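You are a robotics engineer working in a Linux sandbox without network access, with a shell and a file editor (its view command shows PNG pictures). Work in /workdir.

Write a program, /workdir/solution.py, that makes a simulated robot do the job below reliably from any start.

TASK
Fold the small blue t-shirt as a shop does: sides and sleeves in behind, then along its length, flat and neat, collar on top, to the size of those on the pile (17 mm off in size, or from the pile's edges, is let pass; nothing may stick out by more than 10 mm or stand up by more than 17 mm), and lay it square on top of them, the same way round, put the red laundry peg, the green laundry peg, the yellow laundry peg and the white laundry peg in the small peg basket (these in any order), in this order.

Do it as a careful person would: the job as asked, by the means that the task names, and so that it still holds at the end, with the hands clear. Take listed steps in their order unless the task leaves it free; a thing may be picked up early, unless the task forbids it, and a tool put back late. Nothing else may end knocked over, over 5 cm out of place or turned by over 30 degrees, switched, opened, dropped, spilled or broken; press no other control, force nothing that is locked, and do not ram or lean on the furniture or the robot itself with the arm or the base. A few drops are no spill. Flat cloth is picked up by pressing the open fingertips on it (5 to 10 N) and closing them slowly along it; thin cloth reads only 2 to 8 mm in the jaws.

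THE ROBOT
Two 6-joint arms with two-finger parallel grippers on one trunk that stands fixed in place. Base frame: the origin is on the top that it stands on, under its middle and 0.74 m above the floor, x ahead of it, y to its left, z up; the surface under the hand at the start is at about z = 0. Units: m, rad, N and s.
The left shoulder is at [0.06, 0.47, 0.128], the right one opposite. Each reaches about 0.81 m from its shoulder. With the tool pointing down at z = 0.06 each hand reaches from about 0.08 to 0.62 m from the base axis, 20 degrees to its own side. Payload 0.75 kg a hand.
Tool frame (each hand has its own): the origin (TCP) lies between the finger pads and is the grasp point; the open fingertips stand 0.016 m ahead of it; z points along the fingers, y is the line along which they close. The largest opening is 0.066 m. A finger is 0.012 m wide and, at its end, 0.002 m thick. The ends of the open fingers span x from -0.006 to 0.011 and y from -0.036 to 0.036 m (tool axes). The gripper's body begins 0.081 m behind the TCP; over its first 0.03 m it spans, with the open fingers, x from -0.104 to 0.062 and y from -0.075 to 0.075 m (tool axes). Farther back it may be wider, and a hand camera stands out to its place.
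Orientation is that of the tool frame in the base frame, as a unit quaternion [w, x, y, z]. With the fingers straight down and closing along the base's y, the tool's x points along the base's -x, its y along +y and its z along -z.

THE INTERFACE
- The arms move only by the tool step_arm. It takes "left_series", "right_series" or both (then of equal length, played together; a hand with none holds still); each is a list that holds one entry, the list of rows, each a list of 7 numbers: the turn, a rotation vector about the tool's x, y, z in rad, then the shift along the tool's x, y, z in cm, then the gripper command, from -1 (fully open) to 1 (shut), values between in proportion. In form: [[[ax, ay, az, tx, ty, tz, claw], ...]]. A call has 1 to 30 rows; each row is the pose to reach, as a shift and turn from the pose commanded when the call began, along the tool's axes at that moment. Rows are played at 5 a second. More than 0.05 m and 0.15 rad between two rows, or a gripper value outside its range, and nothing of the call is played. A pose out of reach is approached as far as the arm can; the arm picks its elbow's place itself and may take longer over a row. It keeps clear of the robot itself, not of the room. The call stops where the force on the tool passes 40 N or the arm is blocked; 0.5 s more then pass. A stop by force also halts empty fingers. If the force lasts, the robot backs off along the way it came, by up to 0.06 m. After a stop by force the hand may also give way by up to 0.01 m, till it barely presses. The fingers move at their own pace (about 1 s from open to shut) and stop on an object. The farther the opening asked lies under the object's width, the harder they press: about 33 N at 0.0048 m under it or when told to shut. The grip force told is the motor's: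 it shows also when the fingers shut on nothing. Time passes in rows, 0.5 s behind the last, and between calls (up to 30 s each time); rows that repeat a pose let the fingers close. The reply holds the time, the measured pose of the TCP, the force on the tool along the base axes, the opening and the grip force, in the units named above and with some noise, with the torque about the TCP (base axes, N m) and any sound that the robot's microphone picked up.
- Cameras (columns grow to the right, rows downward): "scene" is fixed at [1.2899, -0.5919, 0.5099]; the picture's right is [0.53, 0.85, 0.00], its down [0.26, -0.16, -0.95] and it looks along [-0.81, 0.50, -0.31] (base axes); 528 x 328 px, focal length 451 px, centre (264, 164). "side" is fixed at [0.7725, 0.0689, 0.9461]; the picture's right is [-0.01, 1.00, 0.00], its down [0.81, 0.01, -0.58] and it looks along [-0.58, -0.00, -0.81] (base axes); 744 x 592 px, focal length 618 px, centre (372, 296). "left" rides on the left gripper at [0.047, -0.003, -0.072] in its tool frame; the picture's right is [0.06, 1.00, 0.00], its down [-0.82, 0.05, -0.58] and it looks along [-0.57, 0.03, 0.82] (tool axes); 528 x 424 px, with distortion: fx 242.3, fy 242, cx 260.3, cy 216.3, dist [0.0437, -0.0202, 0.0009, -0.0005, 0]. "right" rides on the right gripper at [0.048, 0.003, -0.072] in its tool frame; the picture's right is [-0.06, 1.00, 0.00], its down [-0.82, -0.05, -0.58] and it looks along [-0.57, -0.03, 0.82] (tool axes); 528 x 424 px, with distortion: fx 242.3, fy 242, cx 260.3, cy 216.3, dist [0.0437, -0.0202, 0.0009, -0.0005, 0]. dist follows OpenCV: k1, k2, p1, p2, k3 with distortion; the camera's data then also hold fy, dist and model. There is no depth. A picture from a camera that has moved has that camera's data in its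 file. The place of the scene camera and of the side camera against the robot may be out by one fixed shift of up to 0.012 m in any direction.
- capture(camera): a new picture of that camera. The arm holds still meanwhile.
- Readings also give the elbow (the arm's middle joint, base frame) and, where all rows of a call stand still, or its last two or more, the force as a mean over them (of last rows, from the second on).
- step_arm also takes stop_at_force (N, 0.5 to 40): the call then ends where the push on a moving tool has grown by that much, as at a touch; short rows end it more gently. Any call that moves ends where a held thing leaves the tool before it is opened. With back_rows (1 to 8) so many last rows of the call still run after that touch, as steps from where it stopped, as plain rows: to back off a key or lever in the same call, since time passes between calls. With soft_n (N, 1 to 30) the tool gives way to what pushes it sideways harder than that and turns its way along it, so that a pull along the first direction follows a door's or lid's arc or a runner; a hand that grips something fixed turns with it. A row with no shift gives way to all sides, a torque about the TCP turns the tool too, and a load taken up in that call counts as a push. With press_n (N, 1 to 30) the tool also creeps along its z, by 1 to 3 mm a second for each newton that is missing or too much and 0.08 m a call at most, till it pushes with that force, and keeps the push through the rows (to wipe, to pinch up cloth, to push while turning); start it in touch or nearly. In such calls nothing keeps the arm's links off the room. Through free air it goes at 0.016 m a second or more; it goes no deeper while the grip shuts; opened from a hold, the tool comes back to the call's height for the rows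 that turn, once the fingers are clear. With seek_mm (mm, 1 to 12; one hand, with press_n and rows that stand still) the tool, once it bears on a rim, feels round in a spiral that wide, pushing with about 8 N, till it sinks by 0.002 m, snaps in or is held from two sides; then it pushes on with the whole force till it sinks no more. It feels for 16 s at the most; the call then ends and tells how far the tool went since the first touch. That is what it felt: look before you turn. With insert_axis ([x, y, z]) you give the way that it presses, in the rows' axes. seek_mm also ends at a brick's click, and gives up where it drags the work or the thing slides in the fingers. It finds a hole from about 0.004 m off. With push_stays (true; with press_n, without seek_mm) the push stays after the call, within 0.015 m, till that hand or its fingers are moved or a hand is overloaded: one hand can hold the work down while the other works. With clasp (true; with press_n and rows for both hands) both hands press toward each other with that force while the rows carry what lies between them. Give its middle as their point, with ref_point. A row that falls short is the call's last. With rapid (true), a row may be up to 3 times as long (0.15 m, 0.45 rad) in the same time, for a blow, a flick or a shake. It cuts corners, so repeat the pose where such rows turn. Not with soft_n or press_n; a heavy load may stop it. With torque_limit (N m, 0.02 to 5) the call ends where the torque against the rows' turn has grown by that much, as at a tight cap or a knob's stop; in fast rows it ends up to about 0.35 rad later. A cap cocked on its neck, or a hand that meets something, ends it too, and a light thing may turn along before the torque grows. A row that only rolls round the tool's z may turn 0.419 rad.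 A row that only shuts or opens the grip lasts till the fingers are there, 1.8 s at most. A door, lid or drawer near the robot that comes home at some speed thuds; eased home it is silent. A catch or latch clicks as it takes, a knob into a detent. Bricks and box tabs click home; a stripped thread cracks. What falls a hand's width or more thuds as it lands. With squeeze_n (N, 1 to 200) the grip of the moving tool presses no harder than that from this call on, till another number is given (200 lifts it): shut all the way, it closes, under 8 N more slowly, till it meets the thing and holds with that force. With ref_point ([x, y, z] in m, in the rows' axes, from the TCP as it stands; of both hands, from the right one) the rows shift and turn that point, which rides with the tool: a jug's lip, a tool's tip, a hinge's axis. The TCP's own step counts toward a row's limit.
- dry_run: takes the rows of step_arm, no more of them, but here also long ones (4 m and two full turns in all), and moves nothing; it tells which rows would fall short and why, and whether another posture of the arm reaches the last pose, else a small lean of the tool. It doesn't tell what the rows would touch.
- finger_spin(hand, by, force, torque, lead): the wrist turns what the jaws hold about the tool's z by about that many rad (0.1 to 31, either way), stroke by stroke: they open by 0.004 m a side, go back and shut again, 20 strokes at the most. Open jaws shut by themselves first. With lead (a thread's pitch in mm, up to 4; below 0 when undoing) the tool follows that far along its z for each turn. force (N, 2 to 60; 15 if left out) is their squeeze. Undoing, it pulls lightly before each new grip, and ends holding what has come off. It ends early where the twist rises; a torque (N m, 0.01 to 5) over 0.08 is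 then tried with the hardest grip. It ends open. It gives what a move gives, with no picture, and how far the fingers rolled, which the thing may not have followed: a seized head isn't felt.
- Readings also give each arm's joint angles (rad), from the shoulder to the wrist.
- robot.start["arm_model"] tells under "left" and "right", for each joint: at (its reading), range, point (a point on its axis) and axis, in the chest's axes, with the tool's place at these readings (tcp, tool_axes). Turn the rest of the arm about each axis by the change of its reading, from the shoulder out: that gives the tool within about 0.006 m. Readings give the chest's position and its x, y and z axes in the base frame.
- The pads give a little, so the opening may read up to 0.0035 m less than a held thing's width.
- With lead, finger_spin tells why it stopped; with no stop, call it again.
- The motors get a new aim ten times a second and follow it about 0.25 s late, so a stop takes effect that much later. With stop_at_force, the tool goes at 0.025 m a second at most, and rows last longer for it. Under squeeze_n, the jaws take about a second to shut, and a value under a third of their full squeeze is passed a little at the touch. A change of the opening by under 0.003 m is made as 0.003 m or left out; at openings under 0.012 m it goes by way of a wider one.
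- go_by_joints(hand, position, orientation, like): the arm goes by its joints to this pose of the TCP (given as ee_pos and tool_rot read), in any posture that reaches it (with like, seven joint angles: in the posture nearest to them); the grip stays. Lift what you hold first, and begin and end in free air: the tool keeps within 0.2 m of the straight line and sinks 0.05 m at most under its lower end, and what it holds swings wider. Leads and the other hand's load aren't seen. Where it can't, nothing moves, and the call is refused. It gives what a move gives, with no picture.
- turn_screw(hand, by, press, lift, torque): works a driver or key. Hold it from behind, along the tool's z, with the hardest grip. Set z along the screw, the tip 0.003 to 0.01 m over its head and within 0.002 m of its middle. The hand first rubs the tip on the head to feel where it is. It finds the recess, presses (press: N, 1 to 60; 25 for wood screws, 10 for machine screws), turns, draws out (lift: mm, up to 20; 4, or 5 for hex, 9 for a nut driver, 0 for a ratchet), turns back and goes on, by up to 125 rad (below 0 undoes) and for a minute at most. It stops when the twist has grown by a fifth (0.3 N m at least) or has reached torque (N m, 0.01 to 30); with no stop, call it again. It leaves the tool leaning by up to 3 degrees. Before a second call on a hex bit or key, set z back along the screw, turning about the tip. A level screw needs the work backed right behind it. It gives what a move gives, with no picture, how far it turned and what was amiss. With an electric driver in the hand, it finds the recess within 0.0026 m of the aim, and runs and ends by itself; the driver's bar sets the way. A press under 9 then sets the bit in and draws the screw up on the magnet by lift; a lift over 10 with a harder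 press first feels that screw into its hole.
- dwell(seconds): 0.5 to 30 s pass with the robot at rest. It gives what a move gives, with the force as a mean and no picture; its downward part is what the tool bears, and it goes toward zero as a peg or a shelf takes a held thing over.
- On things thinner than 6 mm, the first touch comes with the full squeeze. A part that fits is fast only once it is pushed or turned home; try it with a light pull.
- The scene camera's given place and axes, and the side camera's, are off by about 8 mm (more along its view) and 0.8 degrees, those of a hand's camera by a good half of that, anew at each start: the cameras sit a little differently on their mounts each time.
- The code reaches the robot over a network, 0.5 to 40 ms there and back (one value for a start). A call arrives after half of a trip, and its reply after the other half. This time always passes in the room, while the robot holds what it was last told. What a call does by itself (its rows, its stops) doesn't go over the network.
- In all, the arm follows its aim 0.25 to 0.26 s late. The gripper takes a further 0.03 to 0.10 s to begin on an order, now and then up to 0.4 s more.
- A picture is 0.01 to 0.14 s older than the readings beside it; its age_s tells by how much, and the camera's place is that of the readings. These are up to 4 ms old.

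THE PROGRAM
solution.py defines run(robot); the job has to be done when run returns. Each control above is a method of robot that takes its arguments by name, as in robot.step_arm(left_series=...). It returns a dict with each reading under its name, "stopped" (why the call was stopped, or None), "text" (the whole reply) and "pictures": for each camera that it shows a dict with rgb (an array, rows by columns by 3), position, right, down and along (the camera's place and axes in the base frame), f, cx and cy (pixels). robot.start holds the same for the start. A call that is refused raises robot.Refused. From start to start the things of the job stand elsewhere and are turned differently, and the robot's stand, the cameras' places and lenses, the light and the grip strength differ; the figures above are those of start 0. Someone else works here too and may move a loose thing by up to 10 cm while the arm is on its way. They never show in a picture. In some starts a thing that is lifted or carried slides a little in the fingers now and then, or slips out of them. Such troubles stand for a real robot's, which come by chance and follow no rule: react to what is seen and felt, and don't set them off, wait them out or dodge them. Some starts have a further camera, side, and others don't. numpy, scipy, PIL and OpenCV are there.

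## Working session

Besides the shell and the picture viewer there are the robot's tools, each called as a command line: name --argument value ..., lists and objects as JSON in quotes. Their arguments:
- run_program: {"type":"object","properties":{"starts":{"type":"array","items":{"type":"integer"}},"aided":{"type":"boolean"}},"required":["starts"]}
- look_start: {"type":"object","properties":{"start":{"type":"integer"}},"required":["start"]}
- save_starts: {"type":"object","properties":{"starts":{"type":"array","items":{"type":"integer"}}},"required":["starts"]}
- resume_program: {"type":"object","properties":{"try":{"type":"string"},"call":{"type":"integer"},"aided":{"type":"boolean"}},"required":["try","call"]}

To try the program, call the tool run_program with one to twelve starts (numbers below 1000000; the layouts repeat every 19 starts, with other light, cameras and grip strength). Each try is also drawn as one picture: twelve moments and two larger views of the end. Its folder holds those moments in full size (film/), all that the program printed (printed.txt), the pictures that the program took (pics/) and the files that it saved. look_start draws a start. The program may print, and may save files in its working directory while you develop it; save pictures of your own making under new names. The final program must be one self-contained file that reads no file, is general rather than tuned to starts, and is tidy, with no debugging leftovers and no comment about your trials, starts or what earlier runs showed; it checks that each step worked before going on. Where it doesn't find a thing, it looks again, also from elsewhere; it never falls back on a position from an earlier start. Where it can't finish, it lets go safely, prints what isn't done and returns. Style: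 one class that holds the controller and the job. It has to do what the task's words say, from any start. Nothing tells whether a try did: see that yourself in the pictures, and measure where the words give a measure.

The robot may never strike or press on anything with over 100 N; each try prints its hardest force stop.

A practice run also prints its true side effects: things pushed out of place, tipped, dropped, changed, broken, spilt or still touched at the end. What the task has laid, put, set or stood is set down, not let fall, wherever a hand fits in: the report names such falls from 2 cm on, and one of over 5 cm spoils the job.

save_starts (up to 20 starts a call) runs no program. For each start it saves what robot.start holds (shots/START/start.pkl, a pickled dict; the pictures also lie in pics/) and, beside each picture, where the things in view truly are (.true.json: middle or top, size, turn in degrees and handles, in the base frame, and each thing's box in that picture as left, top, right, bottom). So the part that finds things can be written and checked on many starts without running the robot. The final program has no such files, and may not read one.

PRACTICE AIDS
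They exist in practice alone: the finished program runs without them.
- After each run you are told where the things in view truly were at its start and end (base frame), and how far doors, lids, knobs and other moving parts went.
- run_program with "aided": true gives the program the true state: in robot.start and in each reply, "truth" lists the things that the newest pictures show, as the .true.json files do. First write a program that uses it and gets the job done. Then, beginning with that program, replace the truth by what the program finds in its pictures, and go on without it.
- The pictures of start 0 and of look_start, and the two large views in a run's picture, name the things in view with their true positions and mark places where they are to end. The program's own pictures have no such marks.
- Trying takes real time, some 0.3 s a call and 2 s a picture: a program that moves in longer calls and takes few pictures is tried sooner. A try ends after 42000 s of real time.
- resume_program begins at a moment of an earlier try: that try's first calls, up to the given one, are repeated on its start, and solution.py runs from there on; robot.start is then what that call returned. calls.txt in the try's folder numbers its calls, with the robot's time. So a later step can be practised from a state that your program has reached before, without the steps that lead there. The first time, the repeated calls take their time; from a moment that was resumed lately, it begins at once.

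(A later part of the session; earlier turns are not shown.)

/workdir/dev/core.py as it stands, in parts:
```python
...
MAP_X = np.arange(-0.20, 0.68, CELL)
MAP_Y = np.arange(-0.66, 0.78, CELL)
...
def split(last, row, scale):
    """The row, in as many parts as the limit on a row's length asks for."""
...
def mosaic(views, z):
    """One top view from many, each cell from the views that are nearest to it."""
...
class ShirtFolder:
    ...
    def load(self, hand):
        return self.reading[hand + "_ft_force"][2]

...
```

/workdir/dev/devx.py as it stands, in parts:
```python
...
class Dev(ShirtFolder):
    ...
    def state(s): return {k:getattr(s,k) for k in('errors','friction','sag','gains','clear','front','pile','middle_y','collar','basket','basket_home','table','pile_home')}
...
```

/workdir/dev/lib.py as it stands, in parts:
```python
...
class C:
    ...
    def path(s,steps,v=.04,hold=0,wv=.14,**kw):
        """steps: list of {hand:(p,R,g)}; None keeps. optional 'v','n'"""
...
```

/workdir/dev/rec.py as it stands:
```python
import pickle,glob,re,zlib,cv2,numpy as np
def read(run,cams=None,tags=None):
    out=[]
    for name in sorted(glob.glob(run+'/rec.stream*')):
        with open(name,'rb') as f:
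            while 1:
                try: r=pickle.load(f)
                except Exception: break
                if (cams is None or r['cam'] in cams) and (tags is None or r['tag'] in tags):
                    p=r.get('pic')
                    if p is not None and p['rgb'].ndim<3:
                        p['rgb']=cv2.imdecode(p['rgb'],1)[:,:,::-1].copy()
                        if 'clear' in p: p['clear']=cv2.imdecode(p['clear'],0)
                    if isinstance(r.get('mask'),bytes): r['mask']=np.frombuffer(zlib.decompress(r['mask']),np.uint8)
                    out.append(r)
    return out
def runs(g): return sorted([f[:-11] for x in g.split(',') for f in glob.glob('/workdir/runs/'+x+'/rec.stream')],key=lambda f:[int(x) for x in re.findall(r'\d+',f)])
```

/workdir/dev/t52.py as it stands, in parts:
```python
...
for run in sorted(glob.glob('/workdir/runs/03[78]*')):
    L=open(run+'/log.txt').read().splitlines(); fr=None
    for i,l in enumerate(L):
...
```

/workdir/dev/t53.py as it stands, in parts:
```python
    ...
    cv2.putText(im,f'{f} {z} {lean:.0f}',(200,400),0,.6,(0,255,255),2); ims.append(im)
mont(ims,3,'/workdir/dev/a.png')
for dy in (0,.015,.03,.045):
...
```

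```bash
cd /workdir; cat dev/devx.py; ls runs/041_start195; cat runs/041_start195/printed.txt | tail -20; python3 - <<'E'
import sys; sys.path.insert(0,'dev')
import rec
R=rec.read('runs/041_start195')
import itertools
print([(k,len(list(g))) for k,g in itertools.groupby((r['tag'],r['cam']) for r in R)][-110:])
E
```

```text
"""development wrapper: logging, recording, truth"""
import zlib,sys,os,re,time,pickle,traceback
sys.path.insert(0,'/workdir/dev')
import core
from core import *
np.set_printoptions(precision=3,suppress=True,linewidth=200)
def mm(v): return str(np.round(np.asarray(v,float)*1000).astype(int).tolist()).replace(', ',',')
SNAP_AFTER=('lay_out','hang_out','fold_second_side','turn_strip','fold_length','lay_on_pile','fetch_pile','return_pile','smooth','clear_pile','make_room','stow_pegs','let_go','line_up')
TRACE=SNAP_AFTER+('calibrate','locate_pile','move_basket','clear_pegs','locate_pegs','pick_peg','set_peg_down','spread_shirt','next_hold','fold_line_hold','see_strip','see_packet','pinch','locate_basket','push_pile','see_middle')
class Dev(ShirtFolder):
    def __init__(s,robot):
        s.out=sys.stdout; sys.stdout=open('log.txt','w',buffering=1); s.f=open('rec.stream','wb')
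        s.T={}; s.n=0; s.count={}; s.side='side' in robot.start.get('pictures',{}); s.t0=time.time(); s.story=[]
        m=re.search(r'(\d+)_start(\d+)',os.getcwd()); s.runno,s.start=int(m.group(1)),int(m.group(2))
        if 'left_ee_pos' not in robot.start: robot.start.update(robot.dwell(seconds=.5)); s.n+=1
        s.note(robot.start); s.T0=dict(s.T); super().__init__(robot)
        for name in TRACE:
            if hasattr(s,name): setattr(s,name,s.traced(name,getattr(s,name)))
    def traced(s,name,f):
        def g(*a,**k):
            s.count[name]=i=s.count.get(name,0)+1
            if name not in('locate_basket',): print(f'>> {name}{i} t={s.reading.get("clock")} real={time.time()-s.t0:.0f} #{s.n}', s.brief(a) if name not in('next_hold','hang_out') else '')
            try: r=f(*a,**k)
            except Exception as e:
                print(f'!! {name}{i}: {type(e).__name__} {e}')
                if not getattr(e,'told',0): s.story.append(f'!{name}:{e}'); e.told=1; s.snap(f'x{len(s.story)}')
                raise
            if name=='locate_pile':
                y=s.T.get('folded yellow t-shirt'); print('<< pile',s.brief(s.pile),y and (mm(y['centre']),y['yaw']-90))
            if r is not None and name!='locate_basket': print(f'<< {name}{i}',s.brief(r))
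            if name=='next_hold': s.story.append(r[0])
            if name in SNAP_AFTER:
                if name not in('lay_out','hang_out','let_go'): s.story.append(name[:4])
                s.snap(f'{name}{i}')
            return r
        g.__name__=name
        return g
    def brief(s,x):
        if isinstance(x,Packet): return f'P{s.brief(x.frame)} {mm(x.size)} {s.brief(x.heights)} out{x.sticks_out*1000:.0f} ledges{mm(list(x.ledges.values()))} {x.print_up}'
        if isinstance(x,dict): return '{'+' '.join(f'{k}:{s.brief(v)}' for k,v in x.items())+'}'
        if isinstance(x,(tuple,list)): return '('+' '.join(map(s.brief,x))+')'
        if isinstance(x,Rot): y,l=attitude(x); return f'yaw{y:.0f}lean{np.round(l).astype(int).tolist()}'
        if isinstance(x,np.ndarray) and x.shape==(len(MAP_X),len(MAP_Y)) and x.dtype!=bool: return 'heights'+mm(np.nanpercentile(x,[10,50,90,99,100]))
        if callable(x): return x.__name__
        if isinstance(x,np.ndarray): return f'frame{mm(x[2])}@{heading(x[0]):.1f}' if x.shape==(3,2) else mm(x) if x.size<8 else f'array{x.shape}'
        if isinstance(x,float): return f'{x:.3f}'
        return str(x)
    def note(s,r):
        for t in r.get('truth',[]) or []:
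            if 'centre' in t: s.T[t['name']]=t
    cap=1e9; scoop=False
    def lay_on_pile(s,*a):
        s.scoop=True
        try: return super().lay_on_pile(*a)
        finally: s.scoop=False
    def check_grip(s,*hands):
        if s.scoop:
            s.count['G']=i=s.count.get('G',0)+1
            for h in HANDS: s.put(cam='hand',tag=f'G{i}{h[0]}',pic=s.placed(s.capture(h)))
        super().check_grip(*hands)
    def call(s,name,**k):
        if time.time()-s.t0>s.cap: s.story.append('CAP'); raise TimeoutError
        t=time.time(); r=super().call(name,**k); s.note(r); s.n+=1
        if name!='capture':
            print('#%d'%s.n,name[:4],'t',r.get('clock'),'r%.0f'%(time.time()-t),r['stopped'] or '','OOR' if 'out of reach' in r['text'] else '',' '.join(a for a in k if 'series' not in a and name=='step_arm'),
              *[f"| {h[0]} {mm(s.pose(h)[0])} e{mm(s.pose(h)[0]-s.aim[h][0])} F{r[h+'_ft_force']} w{r[h+'_gripper_width']*1000:.1f}".replace(', ',',') for h in HANDS if h+'_series' in k], r.get('sound') or '')
            if r['stopped'] or 'out of reach' in r['text']: print('TEXT',r['text'][:400].replace('\n',' '))
        return r
    def put(s,**d):
        if 'pic' in d:
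            p=d['pic']=dict(d['pic']); p['rgb']=cv2.imencode('.jpg',p['rgb'][:,:,::-1],[cv2.IMWRITE_JPEG_QUALITY,93,cv2.IMWRITE_JPEG_SAMPLING_FACTOR,cv2.IMWRITE_JPEG_SAMPLING_FACTOR_444])[1]
            if 'clear' in p: p['clear']=cv2.imencode('.png',p['clear'])[1]
        if 'mask' in d: d['mask']=zlib.compress(d['mask'].tobytes())
        if s.f.tell()>35e6: s.f.close(); s.part+=1; s.f=open(f'rec.stream{s.part}','wb')
        pickle.dump(dict(d,n=s.n,truth=dict(s.T)),s.f); s.f.flush()
    part=0
    def calibrate(s):
        super().calibrate(); pickle.dump(s.state(),open('state.pkl','wb'))
    def look(s,h):
        v=super().look(h); s.put(cam='view',tag=str(s.n),pic=v); return v
    def see_shirt(s,*a,**k):
        views,mask=super().see_shirt(*a,**k); s.count['see']=i=s.count.get('see',0)+1
        s.put(cam='mask',tag=f'see{i}',mask=np.packbits(mask),views=len(views)); print(f'see{i} #{s.n} area {area(mask):.4f}'); s.snap(f'see{i}',quiet=True); return views,mask
    def snap(s,tag,quiet=False):
        c='side' if s.side else 'scene'
        s.put(cam='side',tag=tag,pic=s.call('capture',camera=c)['pictures'][c])
        t=s.T.get('small blue t-shirt')
        if not quiet: print('#%d'%s.n,'SNAP',tag,'' if not t else f"c{mm(t['centre'])} top{t.get('top_z')} open{t.get('lies_open')} oc{mm(t.get('own_corners',0))} n{t.get('neck')}".replace(', ',','))
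    def inspect(s,spot,z,*a):
        if a: return super().inspect(spot,z,*a)
        floor=z>.04; s.count['insp']=i=s.count.get('insp',0)+1; tag=('stack' if floor else 'packet')+str(i)
        s.put(cam='mark',tag=tag); v=super().inspect(spot,z); s.put(cam='mark',tag='end'); s.snap(tag,quiet=True); s.measure(tag,floor); return v
    def measure(s,tag,floor):
        t=s.T.get('small blue t-shirt'); y=s.T.get('folded yellow t-shirt'); c=s.T.get('folded cream t-shirt')
        if not t: return
        if y and floor:
            f=frame_of(y['centre'][:2],y['yaw']-90); print('ONPILE',tag,mm(local(f,np.array(t['corners'])[:,:2])),'neck',mm(local(f,np.array(t['neck'][:2]))),'top',t['top_z'],'yellow',y['centre'],y['yaw'],'cream',c and (mm(local(f,np.array(c['centre'][:2]))),c['yaw']-y['yaw']))
        else: print('CORNERS',tag,mm(t['corners']),'top',t['top_z'])
    def attempt(s,step,*a,**k):
        if step.__name__=='fold_and_stack':
            f=step
            def fold_and_stack():
                s.story.append('|')
                try: f()
                except Spoilt as e:
                    if not getattr(e,'told',0): s.story.append(f'!{e}'); e.told=1
                    raise
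            step=fold_and_stack
        return super().attempt(step,*a,**k)
    def state(s): return {k:getattr(s,k) for k in('errors','friction','sag','gains','clear','front','pile','middle_y','collar','basket','basket_home','table','pile_home')}
    def restore(s,run):
        for k,v in pickle.load(open('/workdir/runs/'+run+'/state.pkl','rb')).items(): setattr(s,k,v)
        s.aim={h:s.pose(h) for h in HANDS}
    def go(s,f):
        try: f()
        except Exception: traceback.print_exc(file=sys.stdout)
        finally:
            s.put(cam='state',tag='state',state=s.state()); s.f.close(); pickle.dump(s.state(),open('state.pkl','wb'))
            print(' '.join(x[:34] for x in s.story)[-330:],f't={s.reading.get("clock")} real={time.time()-s.t0:.0f}',file=s.out)
calls.txt
film
film.png
log.txt
pics
printed.txt
rec.stream
solution.py
state.pkl
make | tip ends tips hem fold fold turn !see_middle:the cloth is not where !see_strip:the sides are not folde | tip !pinch:the fingers are empty tip ends hem hem fold fold turn fold smoo fetc lay_ line line line smoo =it is not square on the pile line smoo =it is not square on the pile t=956.0 real=5915
[(('348', 'view'), 1), (('see20', 'mask'), 1), (('see20', 'side'), 1), (('fold_second_side2', 'side'), 1), (('360', 'view'), 1), (('361', 'view'), 1), (('see21', 'mask'), 1), (('see21', 'side'), 1), (('374', 'view'), 1), (('375', 'view'), 1), (('see22', 'mask'), 1), (('see22', 'side'), 1), (('turn_strip3', 'side'), 1), (('385', 'view'), 1), (('386', 'view'), 1), (('fold_length3', 'side'), 1), (('packet1', 'mark'), 1), (('393', 'view'), 1), (('395', 'view'), 1), (('397', 'view'), 1), (('399', 'view'), 1), (('end', 'mark'), 1), (('packet1', 'side'), 1), (('packet2', 'mark'), 1), (('429', 'view'), 1), (('431', 'view'), 1), (('433',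 'view'), 1), (('435', 'view'), 1), (('end', 'mark'), 1), (('packet2', 'side'), 1), (('packet3', 'mark'), 1), (('465', 'view'), 1), (('467', 'view'), 1), (('469', 'view'), 1), (('471', 'view'), 1), (('end', 'mark'), 1), (('packet3', 'side'), 1), (('smooth1', 'side'), 1), (('476', 'view'), 1), (('478', 'view'), 1), (('500', 'view'), 1), (('502', 'view'), 1), (('522', 'view'), 1), (('524', 'view'), 1), (('547', 'view'), 1), (('549', 'view'), 1), (('569', 'view'), 1), (('571', 'view'), 1), (('fetch_pile1', 'side'), 1), (('packet4', 'mark'), 1), (('575', 'view'), 1), (('577', 'view'), 1), (('579', 'view'), 1), (('581', 'view'), 1), (('end', 'mark'), 1), (('packet4', 'side'), 1), (('G1l', 'hand'), 1), (('G1r', 'hand'), 1), (('G2l', 'hand'), 1), (('G2r', 'hand'), 1), (('lay_on_pile1', 'side'), 1), (('stack5', 'mark'), 1), (('598', 'view'), 1), (('600', 'view'), 1), (('602', 'view'), 1), (('604', 'view'), 1), (('end', 'mark'), 1), (('stack5', 'side'), 1), (('line_up1', 'side'), 1), (('stack6', 'mark'), 1), (('621', 'view'), 1), (('623', 'view'), 1), (('625', 'view'), 1), (('627', 'view'), 1), (('end', 'mark'), 1), (('stack6', 'side'), 1), (('line_up2', 'side'), 1), (('stack7', 'mark'), 1), (('644', 'view'), 1), (('646', 'view'), 1), (('648', 'view'), 1), (('650', 'view'), 1), (('end', 'mark'), 1), (('stack7', 'side'), 1), (('line_up3', 'side'), 1), (('stack8', 'mark'), 1), (('667', 'view'), 1), (('669', 'view'), 1), (('671', 'view'), 1), (('673', 'view'), 1), (('end', 'mark'), 1), (('stack8', 'side'), 1), (('stack9', 'mark'), 1), (('684', 'view'), 1), (('686', 'view'), 1), (('688', 'view'), 1), (('690', 'view'), 1), (('end', 'mark'), 1), (('stack9', 'side'), 1), (('smooth2', 'side'), 1), (('stack10', 'mark'), 1), (('709', 'view'), 1), (('711', 'view'), 1), (('713', 'view'), 1),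 (('715', 'view'), 1), (('end', 'mark'), 1), (('stack10', 'side'), 1), (('line_up4', 'side'), 1), (('smooth3', 'side'), 1), (('state', 'state'), 1)]
```

```bash
cd /workdir; cat > dev/t56.py <<'E'
import sys,re; sys.path.insert(0,'/workdir/dev')
import rec,cv2,numpy as np
from core import *
tiles=[]
for run in rec.runs('041*'):
    L=open(run+'/log.txt').read().splitlines()
    R={r['tag']:r for r in rec.read(run,['view'])}
    for i,l in enumerate(L):
        if l.startswith('>> see_middle'):
            n=int(re.search(r'#(\d+)',l).group(1))
            print(run[-3:],l[3:], [x for x in L[i:i+4] if x[:2] in('<<','!!')][:1])
            ims=[R[str(n+k)]['pic'] for k in (1,2)]
            t=np.hstack([cv2.resize(v['rgb'],(264,212)) for v in ims])
            cv2.putText(t,run[-3:],(5,20),0,.7,(255,255,255),2)
            tiles.append(t)
while len(tiles)%3: tiles.append(tiles[0]*0)
im=np.vstack([np.hstack(tiles[i:i+3]) for i in range(0,len(tiles),3)])
cv2.imwrite('/workdir/dev/a.png',im[:,:,::-1])
E
python3 dev/t56.py
```

```text
186 see_middle1 t=334.6 real=2264 #207 ([115,-1] [-37,999]) ['<< see_middle1 [115,12]']
186 see_middle2 t=853.6 real=5802 #555 ([115,1] [-32,999]) ['<< see_middle2 [115,13]']
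187 see_middle1 t=403.3 real=2857 #248 ([132,-2] [-34,999]) ['<< see_middle1 [132,7]']
188 see_middle1 t=344.8 real=1988 #208 ([132,-4] [6,1000]) ['<< see_middle1 [132,-17]']
189 see_middle1 t=371.8 real=2672 #228 ([132,1] [9,1000]) ['<< see_middle1 [132,14]']
190 see_middle1 t=384.8 real=2579 #235 ([132,-4] [3,1000]) ['<< see_middle1 [132,-16]']
191 see_middle1 t=481.7 real=3213 #284 ([132,1] [-46,999]) ['<< see_middle1 [132,4]']
192 see_middle1 t=371.0 real=2569 #227 ([132,-2] [-48,999]) ['<< see_middle1 [131,10]']
193 see_middle1 t=371.6 real=2461 #225 ([132,2] [-37,999]) ['<< see_middle1 [131,24]']
193 see_middle2 t=842.1 real=5706 #527 ([132,2] [35,999]) ['<< see_middle2 [132,-7]']
194 see_middle1 t=449.1 real=3182 #270 ([132,-3] [-36,999]) ['<< see_middle1 [132,4]']
195 see_middle1 t=367.4 real=2728 #224 ([132,3] [-8,1000]) ['!! see_middle1: Hitch the cloth is not where it was expected']
195 see_middle2 t=617.9 real=4496 #384 ([132,2] [-13,1000]) ['<< see_middle2 [132,2]']
196 see_middle1 t=846.0 real=5905 #503 ([132,-7] [19,1000]) ['<< see_middle1 [132,-10]']
197 see_middle1 t=382.9 real=2715 #237 ([132,1] [-39,999]) ['<< see_middle1 [131,16]']
```

View /workdir/dev/a.png

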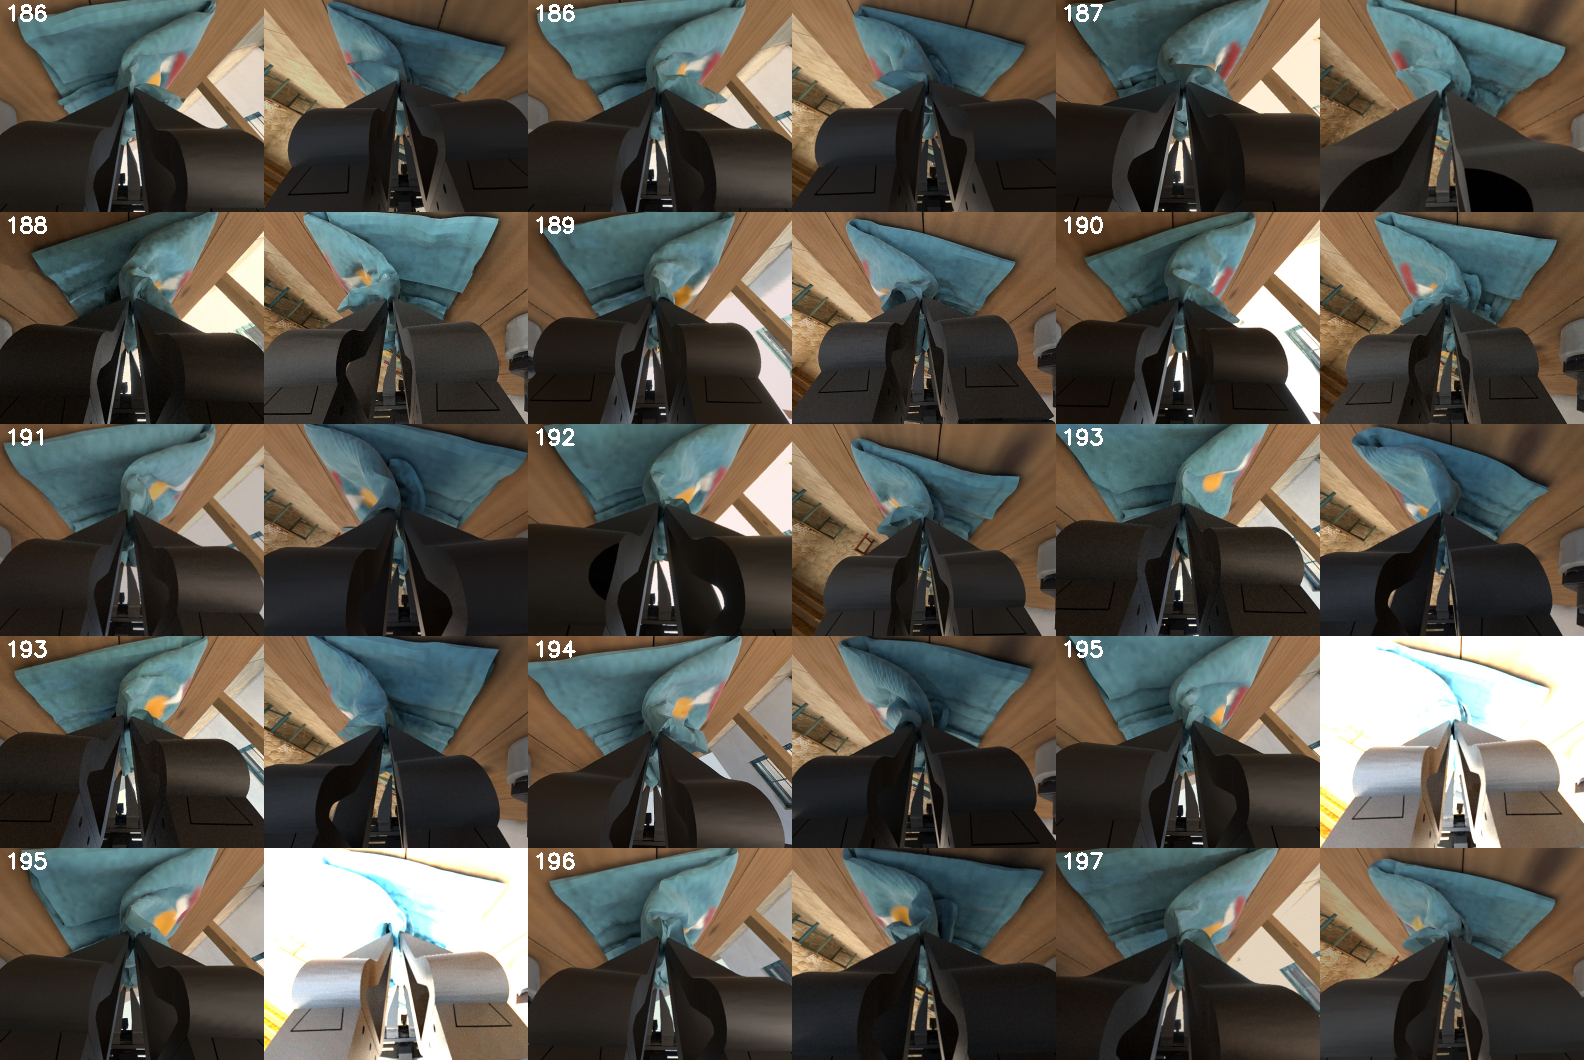

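```bash
cd /workdir; cat > dev/t57.py <<'E'
import sys,re; sys.path.insert(0,'/workdir/dev')
import rec,cv2,numpy as np
from core import *
tiles=[]
for spec in sys.argv[1:]:
    s,tags=spec.split(':'); run=rec.runs('04*_start'+s)[0]
    R=rec.read(run,['view','mark'])
    for tag in tags.split(','):
        i=[k for k,r in enumerate(R) if r['cam']=='mark' and r['tag'][-len(tag):]==tag and r['tag'][-len(tag)-1].isalpha()][0]
        vs=[r['pic'] for r in R[i+1:i+5]]
        st=R[i]['tag'].startswith('stack'); c=np.array([.44 if st else .18,0])
        m=mosaic(vs,.062 if st else .02)
        a=np.flatnonzero(abs(MAP_X-c[0])<.16); b=np.flatnonzero(abs(MAP_Y)<.15)
        t=cv2.resize(m[np.ix_(a,b)][::-1,::-1],(360,384)).copy()
        cv2.putText(t,s+' '+R[i]['tag'],(5,20),0,.6,(255,255,255),2); tiles.append(t)
while len(tiles)%4: tiles.append(tiles[0]*0)
im=np.vstack([np.hstack(tiles[i:i+4]) for i in range(0,len(tiles),4)])
cv2.imwrite('/workdir/dev/a.png',im[:,:,::-1])
E
python3 dev/t57.py 186:1,4,5 193:1 188:1,5,7 190:1,5 191:1,7 195:9; grep -E "SNAP (turn_strip|fold_length)" runs/041_start186/log.txt | cut -c1-200; sed -n '/>> fold_length1/,/SNAP fold_length1/p' runs/041_start186/log.txt | tail -14 | cut -c1-200
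```

```text
#200 SNAP turn_strip1 c[287,7,7] top0.026 open0.48 oc[[57,-25,17],[70,9,11],[417,-50,10],[395,79,21]] n[0.484,-0.009,-0.001]
#212 SNAP fold_length1 c[178,14,16] top0.071 open0.24 oc[[99,-10,13],[111,23,6],[128,-41,28],[213,11,6]] n[0.097,0.016,0.048]
#547 SNAP turn_strip2 c[286,8,7] top0.024 open0.48 oc[[63,-10,18],[56,21,17],[404,-56,10],[401,71,20]] n[0.482,0.014,-0.005]
#560 SNAP fold_length2 c[176,15,17] top0.066 open0.22 oc[[100,7,14],[93,39,15],[140,-47,24],[178,-29,11]] n[0.156,0.02,0.04]
#200 SNAP turn_strip1 c[287,7,7] top0.026 open0.48 oc[[57,-25,17],[70,9,11],[417,-50,10],[395,79,21]] n[0.484,-0.009,-0.001]
#201 step t 323.4 r2   rapid | l [350,157,265] e[-31,18,65] F[0.3,-1.7,5.1] w65.9 | r [358,-144,262] e[-33,-23,62] F[-7.9,-6.2,-6.2] w65.9 
#202 step t 324.6 r1   rapid | l [383,140,197] e[2,1,-3] F[-9.5,6.2,-4.5] w65.9 | r [392,-124,197] e[1,-2,-3] F[-11.0,-6.9,-4.3] w65.9 
>> pinch7 t=324.6 real=2063 #202 ({left:([435,77,0] yaw-88lean[1, -28] [0,0]) right:([440,-55,0] yaw92lean[-1, 28] [0,0])} 0.036)
#203 step t 325.6 r1   rapid | l [431,95,89] e[-3,0,-1] F[-11.0,7.9,-0.2] w35.8 | r [440,-79,84] e[-1,-5,-6] F[-10.3,-8.4,-0.9] w35.8 
#204 step t 327.1 r7    | l [433,77,24] e[-2,0,-2] F[3.1,-1.9,4.7] w35.8 | r [439,-57,21] e[-1,-2,-5] F[1.6,0.7,3.8] w35.8 
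#205 step t 328.1 r14    | l [436,74,8] e[1,-2,8] F[1.3,-0.6,10.3] w36.2 | r [442,-54,8] e[2,2,8] F[1.7,1.0,10.4] w36.2 
#206 step t 330.4 r55    | l [437,77,9] e[2,0,-3] F[-1.2,0.8,-5.7] w3.2 | r [439,-55,9] e[0,1,-3] F[-2.0,-1.7,-5.3] w2.2 
#207 step t 334.6 r124    | l [176,69,83] e[3,2,1] F[0.8,-1.4,5.0] w3.2 | r [179,-65,85] e[1,0,3] F[1.0,0.2,2.5] w2.2 
>> see_middle1 t=334.6 real=2264 #207 ([115,-1] [-37,999])
<< see_middle1 [115,12]
#210 step t 336.3 r44    | l [115,78,30] e[4,1,2] F[2.2,-1.9,3.1] w3.2 | r [109,-52,32] e[3,2,4] F[-0.5,1.9,4.2] w1.9 
#211 step t 339.3 r52    | l [222,207,223] e[0,-1,3] F[-5.7,4.3,-6.2] w22.1 | r [209,-191,225] e[0,1,5] F[0.1,1.7,-6.6] w22.1 
#212 SNAP fold_length1 c[178,14,16] top0.071 open0.24 oc[[99,-10,13],[111,23,6],[128,-41,28],[213,11,6]] n[0.097,0.016,0.048]
```

View /workdir/dev/a.png

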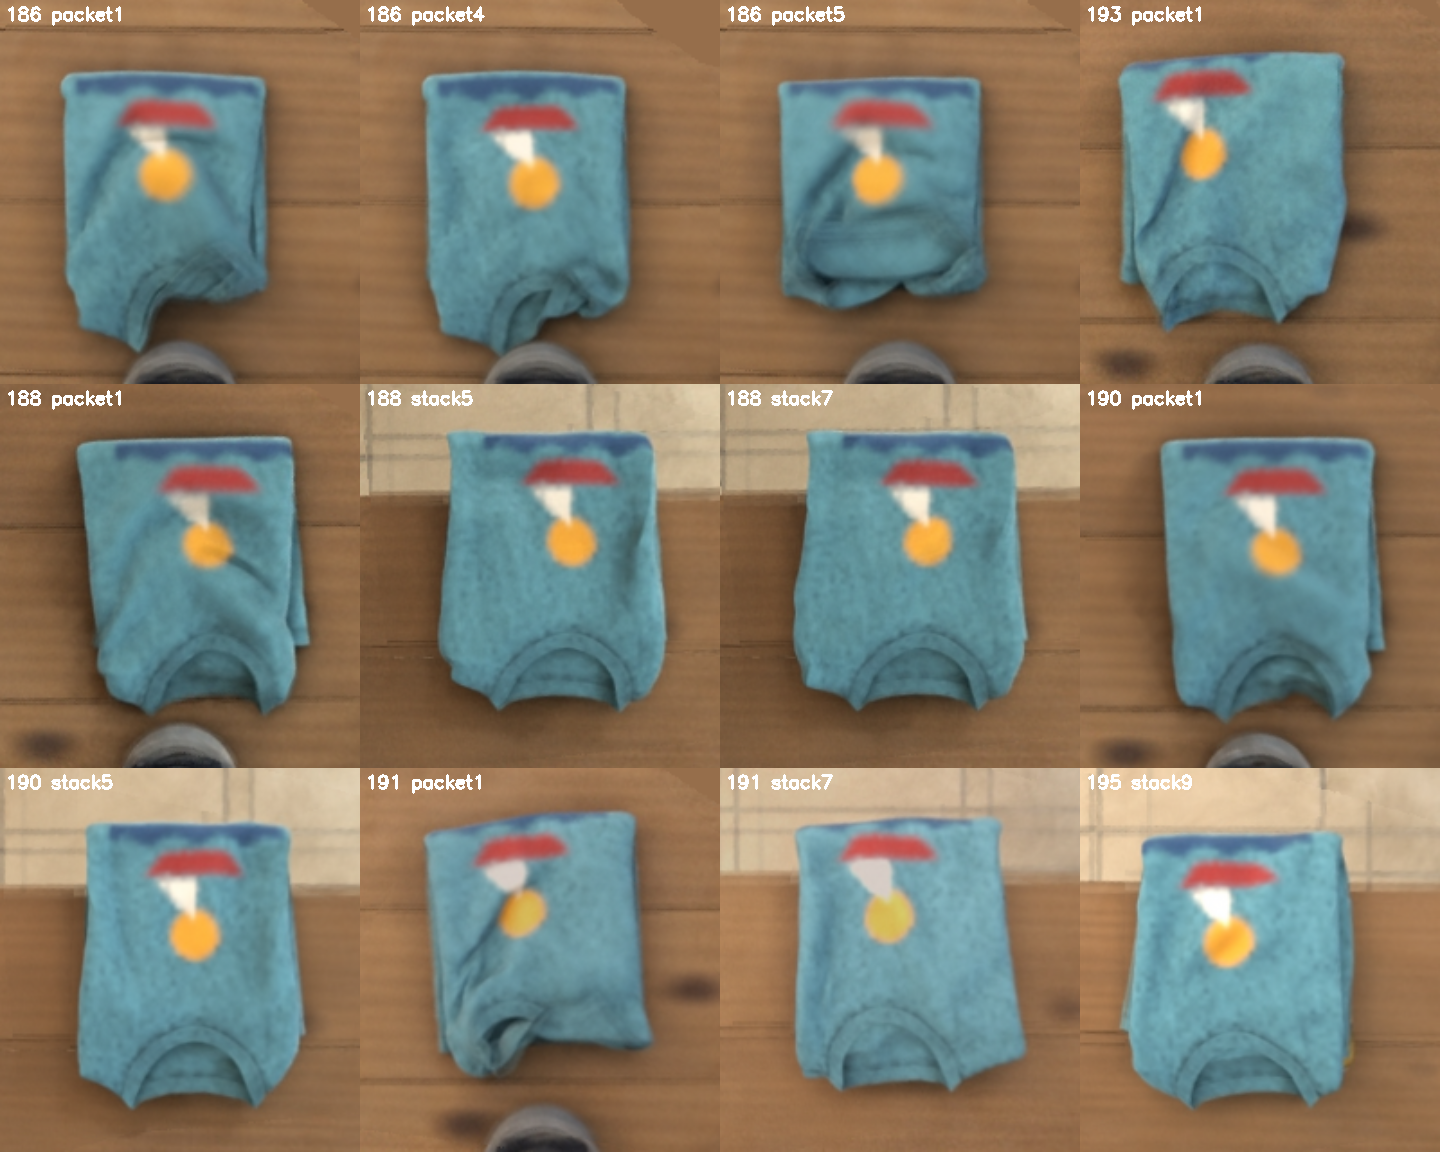

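```bash
cd /workdir; sed -n 110,375p dev/parts/a_geo.py
```

```text
def wrap(degrees, period=360):
    return (degrees + period / 2) % period - period / 2


def at(xy, z):
    return np.array([xy[0], xy[1], z], float)


def frame_of(origin, angle, mirror=1):
    """A frame on the table: its rows are the two axes and the origin."""
    return np.array([direction(angle), mirror * direction(angle + 90), origin])


def on(frame, s, t):
    return np.multiply.outer(s, frame[0]) + np.multiply.outer(t, frame[1]) + frame[2]


def local(frame, xy):
    return (xy - frame[2]) @ frame[:2].T


def corners(frame, size):
    return on(frame, *(np.array([[1, 1, -1, -1], [1, -1, -1, 1]]) * size[:, None] / 2))


def rotated(v, angle):
    return v @ frame_of((0, 0), angle)[:2]


def bearing(hand, p):
    """Heading of a point as seen from the hand's shoulder."""
    return heading(np.asarray(p[:2]) - SHOULDER[hand][:2])


def tool(yaw, lean=(0, 0)):
    """Fingers down and closing across `yaw`, then pointed aside by the vector `lean`."""
    tilt = np.asarray(lean, float) @ [[0, -1, 0], [1, 0, 0]]
    return Rot.from_rotvec(tilt, degrees=True) * Rot.from_rotvec(np.multiply.outer(yaw, UP), degrees=True) * DOWN


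def attitude(rot):
    """The yaw and the lean that `tool` makes this rotation from."""
    z = rot.apply(UP)
    lean = np.degrees(np.arccos(np.clip(-z[2], -1, 1))) * unit(z[:2])
    return (tool(0, lean).inv() * rot).as_rotvec(degrees=True)[2] * -1, lean


def stance_of(hand, p, rot):
    """Roll, outward lean and sideways lean against the arm's own plane."""
    own, (yaw, lean) = bearing(hand, p), attitude(rot)
    return np.array([wrap(yaw - own), *local(frame_of((0, 0), own), lean)])


def from_stance(hand, p, stance):
    own = bearing(hand, p)
    return tool(own + stance[0], on(frame_of((0, 0), own), stance[1], stance[2]))


def joints_of(hand, p, rot):
    """The six joint angles of one or many poses, and the wrist's distance from the shoulder."""
    w = p - HAND_LENGTH * rot.apply(UP) - SHOULDER[hand]
    span = np.linalg.norm(w, axis=-1)
    d = np.clip(span, 0.05, UPPER_ARM + FOREARM - 1e-4)
    waist, rise = np.arctan2(w[..., 1], w[..., 0]), np.arctan2(w[..., 2], np.hypot(w[..., 0], w[..., 1]))
    upper = rise + np.arccos((d * d + UPPER_ARM ** 2 - FOREARM ** 2) / (2 * d * UPPER_ARM))
    fore = rise - np.arccos((d * d + FOREARM ** 2 - UPPER_ARM ** 2) / (2 * d * FOREARM))
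    m = (Rot.from_euler("ZY", np.stack([waist, -fore], -1)).inv() * rot * Rot.from_euler("y", -np.pi / 2)).as_matrix()
    twist, roll = np.arctan2(m[..., 1, 0], -m[..., 2, 0]), np.arctan2(m[..., 0, 1], m[..., 0, 2])
    return np.stack([waist, upper, fore - upper, twist, np.arccos(np.clip(m[..., 0, 0], -1, 1)), roll], -1), span


def pose_of(hand, q):
    """The pose for one or many sets of joint angles."""
    waist, upper, elbow, twist, pitch, roll = np.asarray(q).T
    fore = upper + elbow
    r = UPPER_ARM * np.cos(upper) + FOREARM * np.cos(fore)
    z = UPPER_ARM * np.sin(upper) + FOREARM * np.sin(fore)
    rot = (Rot.from_euler("ZY", np.stack([waist, -fore], -1))
           * Rot.from_euler("XYX", np.stack([twist, pitch, roll], -1)) * Rot.from_euler("y", np.pi / 2))
    wrist = SHOULDER[hand] + np.stack([r * np.cos(waist), r * np.sin(waist), z], -1)
    return wrist + HAND_LENGTH * rot.apply(UP), rot


def offset_pose(hand, p, rot, offsets):
    """The pose that results when the joints are turned on by small offsets."""
    q = joints_of(hand, p, rot)[0]
    moved, turned = pose_of(hand, q + offsets)
    return p + moved - pose_of(hand, q)[0], turned


def balls_of(p, rot):
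    """Centres of the balls that stand for the hand's bulk."""
    return p + np.einsum("...ij,bj->...bi", rot.as_matrix(), HAND_BALLS[:, :3])


def strain(hand, p, rots):
    """By about how many metres poses exceed the arm's reach or come too near mast and table."""
    q, span = joints_of(hand, p, rots)
    balls, radii = balls_of(p, rots), HAND_BALLS[:, 3]
    wrist, shoulder = balls[..., -1, :2], SHOULDER[hand][:2]
    share = np.clip(-(wrist - shoulder) @ shoulder / ((wrist - shoulder) ** 2).sum(-1), 0, 1)
    excess = [span - 0.575, 0.22 - span, 0.1 * (0.3 - q[..., 4]), 0.1 * (q[..., 4] - 2.05),
              0.1 * (abs(q[..., 3]) - 1.35), 0.1 * (abs(q[..., 5]) - 2.5), 0.1 * (q[..., 1] - 2.2),
              (radii + MAST_RADIUS + 0.015 - np.hypot(balls[..., 0], balls[..., 1])).max(-1),
              0.045 + MAST_RADIUS - np.linalg.norm(shoulder + share[..., None] * (wrist - shoulder), axis=-1),
              (radii + np.where(balls[..., 0] - radii < 0.015, BASKET_TOP + 0.008, 0.002) - balls[..., 2]).max(-1)]
    return np.maximum(excess, 0).sum(0)


def easy_pose(hand, p, yaw=None, lean=(0, 0)):
    """The pose at p nearest to the wanted yaw and lean that the arm can take."""
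    p, own = np.asarray(p, float), bearing(hand, p)
    yaw = own + (0 if yaw is None else np.clip(wrap(yaw - own), -MOST_ROLL, MOST_ROLL))
    if not strain(hand, p, tool(yaw, lean)):
        return p, tool(yaw, lean)
    choices = np.meshgrid([0, -20, 20, -45, 45], np.arange(0, 91, 5), np.arange(0, 360, 20))
    turn, size, way = (a.ravel() for a in choices)
    rots = tool(np.clip(yaw + turn, own - MOST_ROLL, own + MOST_ROLL), lean + size[:, None] * direction(own + way))
    return p, rots[int(np.argmin(size + 1.2 * abs(turn) + 5000 * strain(hand, p, rots)))]


def eased(hand, p, rot):
    """A pose as it is, or leaned as far as the arm needs."""
    return easy_pose(hand, p, *attitude(rot)) if strain(hand, p, rot) else (p, rot)


def risen(hand, p, rot):
    """The pose of a hand that has been drawn back and up from the table."""
    return eased(hand, at(p - 0.05 * rot.apply(UP), 0.12), rot)


def level_pose(hand, spot, yaw, leeway, lean=0):
    """A pose that sets both fingertips level on a spot of the table, turned by no more than
    `leeway` from `yaw` and leaned about the closing line; None if the arm has none."""
    turn, tilt = (a.ravel() for a in np.meshgrid(np.linspace(-leeway, leeway, 13), np.arange(-30, 51, 4)))
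    rots = tool(yaw + turn, tilt[:, None] * direction(yaw + turn))
    excess = strain(hand, at(spot, 0.008), rots) + (abs(wrap(yaw + turn - bearing(hand, spot))) > MOST_ROLL)
    best = int(np.argmin(abs(tilt - lean) + abs(turn) + 1e5 * excess))
    return None if excess[best] else (touching(spot, rots[best]), rots[best])


def touching(spot, rot, z=0.0):
    """The hand's position when the fingertips' lowest edge lies on a spot."""
    edge = rot.apply([1, 0, 0])
    return at(spot, z) - edge * np.clip(0.0025 - 0.06 * edge[2], -0.006, 0.011)


def claw(opening):
    return float(np.clip(1 - 2 * opening / FULL_OPENING, -1, 1))


def viewpoint(hand, x, y, z, roll, lean):
    p = np.array([x, y * SIDE[hand], z])
    return p, from_stance(hand, p, (roll * SIDE[hand], lean, 0)), FULL_OPENING


def viewing_pose(hand, point, distance):
    """The pose in which the camera looks between the fingers at a point, as nearly from above as the arm can."""
    own = bearing(hand, point)
    for tilt in np.arange(0, 41, 4)[:, None] * direction(own):
        rot = tool(own + 140 * SIDE[hand], tilt) * Rot.from_euler("y", 50, degrees=True)
        p = point - distance * tool(0, tilt).apply(UP) - rot.apply(LENS)
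        if not strain(hand, p, rot):
            break
    return p, rot, FULL_OPENING


def rows_to(begin, step, speed, turn):
    """Rows from `begin` to the goals of one step, all hands arriving together."""
    end = {h: [old if new is None else new for old, new in zip_longest(begin[h], step.get(h, ()))] for h in begin}
    stances = {h: (stance_of(h, *begin[h][:2]), stance_of(h, *end[h][:2])) for h in begin}

    def between(h, f):
        p = begin[h][0] + f * (end[h][0] - begin[h][0])
        rot = from_stance(h, p, stances[h][0] + f * (stances[h][1] - stances[h][0]))
        return p, rot, begin[h][2] + f * (end[h][2] - begin[h][2]) if step.get("ramp") else end[h][2]

    length = max(np.linalg.norm(end[h][0] - begin[h][0]) for h in begin)
    count = max(step.get("rows", 1), int(np.ceil(length / speed - 0.01)))
    while True:
        rows = [{h: between(h, k / count) for h in begin} for k in range(count + 1)]
        widest = max((a[h][1].inv() * b[h][1]).magnitude() for h in begin for a, b in zip(rows, rows[1:]))
        if widest <= turn:
            return rows[1:]
        count = max(count + 1, int(count * widest / turn))


def split(last, row, scale):
    """The row, in as many parts as the limit on a row's length asks for."""
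    turns = {h: (last[h][1].inv() * row[h][1]).as_rotvec() for h in row}
    size = max(max(np.linalg.norm(row[h][0] - last[h][0]) / 0.047, np.linalg.norm(turns[h]) / 0.145) for h in row)
    count = max(1, int(np.ceil(size / scale)))
    return [{h: (last[h][0] + f * (row[h][0] - last[h][0]), last[h][1] * Rot.from_rotvec(f * turns[h]), row[h][2])
             for h in row} for f in np.arange(1, count + 1) / count]


def fit_lag(senses, lags):
    """For each joint, the part of its lag that goes with the sense of its last move, and the steady part."""
    return np.array([np.linalg.solve([[s @ s + 1, s.sum()], [s.sum(), len(s) + 1]], [s @ d, d.sum()])
                     for s, d in zip(senses, lags)]).T


def steady_turn(frame, shift, turn, shares):
    """Frames along the arc that shifts a frame and turns it by an angle."""
    return [frame_of(frame[2] + f * rotated(shift, (f - 1) * turn / 2), heading(frame[0]) + f * turn) for f in shares]


def push_plan(pile, goal, way, steer):
    """The frames that a push along `way`, one of the pile's own axes, takes it through toward a goal,
    and the point to push at. The pile goes as it heads, so it is steered, by up to `steer` degrees."""
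    onward, aside = local(frame_of(pile[2], heading(way @ goal[:2])), goal[2])
    angle, wanted, length = wrap(heading(pile[0]) - heading(goal[0])), 0, onward
    if steer and onward > 0.1 and abs(aside - onward * np.radians(angle) / 2) > 0.008:
        length = min(onward / 2, 0.12)
        limit = min(steer, PUSH_TURN * (onward - length))
        wanted = np.clip((2 * np.degrees(aside) - length * angle) / onward, -limit, limit)
    length = np.clip(length, min(abs(wanted - angle) / PUSH_TURN, 0.03) + 0.001, 0.16)
    turn = np.clip(wanted - angle, -PUSH_TURN * length, PUSH_TURN * length)
    course = rotated(way, heading(pile[0]) + turn / 2)
    point = PUSH_MIDDLE - PUSH_DEPTH * way - 0.0064 * np.radians(turn) / length * rotated(way, 90)
    return steady_turn(pile, length * course, turn, np.linspace(0, 1, 2 + int(length / 0.025))), point


def pushing_poses(hand, frames, point, way, flip):
    """The hand's poses for a push, from just before the pile and as far as the arm can follow.
    It keeps one lean, since a joint that turns back would make the fingertips jump."""
    spots = [on(frames[0], *(point - 0.028 * way))] + [on(frame, *point) for frame in frames]
    aheads = [way @ frame[:2] for frame in frames[:1] + frames]
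    rots = [tool(np.full(len(PUSH_LEANS), heading(ahead) + flip), np.outer(PUSH_LEANS, ahead)) for ahead in aheads]
    reach = np.cumprod([strain(hand, at(spot, 0.008), rot) == 0 for spot, rot in zip(spots, rots)], 0).sum(0)
    lean = int(np.argmax(reach))
    return [(at(spot, touching(spot, rot[lean])[2]), rot[lean]) for spot, rot in zip(spots, rots)][:reach[lean]]


def bar(middle, angle):
    """Points along a peg."""
    return middle + np.linspace(-0.5, 0.5, 9)[:, None] * PEG_LENGTH * direction(angle)


def free_place(bars, front):
    """A place and heading at the table's right end that keeps a finger's room from these pegs."""
    for y, angle, margin in ((-0.475, 90, 0.03), (-0.395, 0, 0.055)):
        for x in np.arange(0.26, front - margin, 0.005):
            spot = np.array([x, y])
            if np.linalg.norm(bar(spot, angle)[:, None] - np.vstack(bars), axis=2).min() > 0.035:
                return spot, angle
    raise Hitch("there is no room to lay a peg aside")


def peg_pose(spot, angle):
    """The right hand's pose for taking a peg."""
    own = bearing(RIGHT, spot)
    yaw = own + wrap(angle - own, 180)
    p, rot = easy_pose(RIGHT, at(spot, 0.005), yaw)
    return p + 0.012 * abs(rot.apply([0, 1, 0])[2]) * UP, rot


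def turned_to(spot, rot, angle):
    """The right hand's rotation turned about the upright by an angle, or by half a turn
    more or less where that suits the arm better."""
    rots = Rot.from_rotvec(np.outer(angle + np.array([0, 180]), UP), degrees=True) * rot
    p = at(spot, 0.02)
    return rots[int(np.argmin(abs(joints_of(RIGHT, p, rots)[0][:, 5]) + 100 * strain(RIGHT, p, rots)))]
```

```bash
cd /workdir; cat > dev/t58.py <<'E'
import re,glob,ast,numpy as np,pickle
for run in sorted(glob.glob('/workdir/runs/03[3478]*')+glob.glob('/workdir/runs/041*')):
    try: L=open(run+'/log.txt').read().splitlines()
    except Exception: continue
    try: front=pickle.load(open(run+'/state.pkl','rb'))['front']
    except Exception: front=0
    for i,l in enumerate(L):
        if 'SNAP turn_strip' in l: a=l; ia=i
        if l.startswith('<< turn_strip'): fr=l.split('frame')[1]
        if 'SNAP fold_length' in l:
            n1=1000*np.array(ast.literal_eval(l.split(' n')[-1])); n0=1000*np.array(ast.literal_eval(a.split(' n')[-1])); top=re.search(r'top([\d.]+)',l).group(1)
            st=[x for x in L[ia:i] if ' step ' in x and '| l' in x and '| r' in x]; held=[x for x in st if all(float(w)<12 for w in re.findall(r' w([\d.]+)',x))]
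            pk=next((x for x in L[i:] if x.startswith('<< see_packet') or x.startswith('!! see_packet')),'')
            x0=np.mean([int(v) for v in re.findall(r'\| . \[(\d+)',held[0])]); x1=np.mean([int(v) for v in re.findall(r'\| . \[(\d+)',held[-1])])
            print(run[-12:].replace('_start',' '),'front %.0f'%(front*1000),'grip-neck %.0f'%(n0[0]-x0),'endx %.0f'%x1,'neck-end %.0f z %.0f'%(n1[0]-x1,n1[2]),'top',top,' '.join(re.findall(r' w([\d.]+)',held[-1])),(re.findall(r' (\[\d+,\d+\]) ',pk) or [pk[-10:]])[0])
E
python3 dev/t58.py | sort -k4,4n | awk '$4<500 || $1=="041"'
```

```text
/033 91 front 466 grip-neck 46 endx 107 neck-end -57 z 2 top 0.031 5.0 3.5 [238,185]
037 148 front 466 grip-neck 48 endx 112 neck-end -44 z 16 top 0.067 3.7 1.8 [230,172]
041 186 front 468 grip-neck 44 endx 110 neck-end 46 z 40 top 0.066 3.5 2.6 ile's size
041 186 front 468 grip-neck 46 endx 112 neck-end -15 z 48 top 0.071 3.2 1.9 [233,171]
034 103 front 472 grip-neck 32 endx 105 neck-end -53 z 2 top 0.037 3.8 4.2 [229,172]
034 103 front 472 grip-neck 40 endx 110 neck-end -44 z 19 top 0.057 3.4 2.3 [231,169]
037 141 front 472 grip-neck 36 endx 114 neck-end -16 z 37 top 0.061 4.0 2.2 [233,172]
038 160 front 472 grip-neck 38 endx 108 neck-end -46 z 2 top 0.048 4.0 2.5 [233,184]
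041 192 front 508 grip-neck 46 endx 115 neck-end -34 z 2 top 0.044 3.4 1.9 [231,171]
041 190 front 513 grip-neck 42 endx 117 neck-end -37 z 4 top 0.041 3.8 3.8 [238,180]
041 195 front 513 grip-neck 42 endx 116 neck-end -22 z 2 top 0.045 3.5 4.6 [225,181]
041 193 front 514 grip-neck 28 endx 114 neck-end -34 z 2 top 0.044 3.2 1.8 [229,190]
041 193 front 514 grip-neck 38 endx 114 neck-end -31 z 2 top 0.046 4.1 3.2 [226,174]
041 197 front 514 grip-neck 37 endx 116 neck-end -37 z 2 top 0.041 3.5 2.7 [232,171]
041 187 front 516 grip-neck 40 endx 117 neck-end -42 z 2 top 0.044 3.8 3.4 [233,170]
041 194 front 517 grip-neck 36 endx 116 neck-end -30 z 8 top 0.052 4.2 2.6 [225,184]
041 189 front 519 grip-neck 34 endx 117 neck-end -31 z 4 top 0.046 2.2 1.9 [227,173]
041 196 front 519 grip-neck 33 endx 116 neck-end -38 z 4 top 0.044 3.8 2.8 [224,176]
041 188 front 522 grip-neck 33 endx 116 neck-end -41 z 2 top 0.037 3.5 3.5 [238,181]
041 191 front 523 grip-neck 28 endx 115 neck-end 14 z 49 top 0.057 3.9 2.7 [215,177]
```

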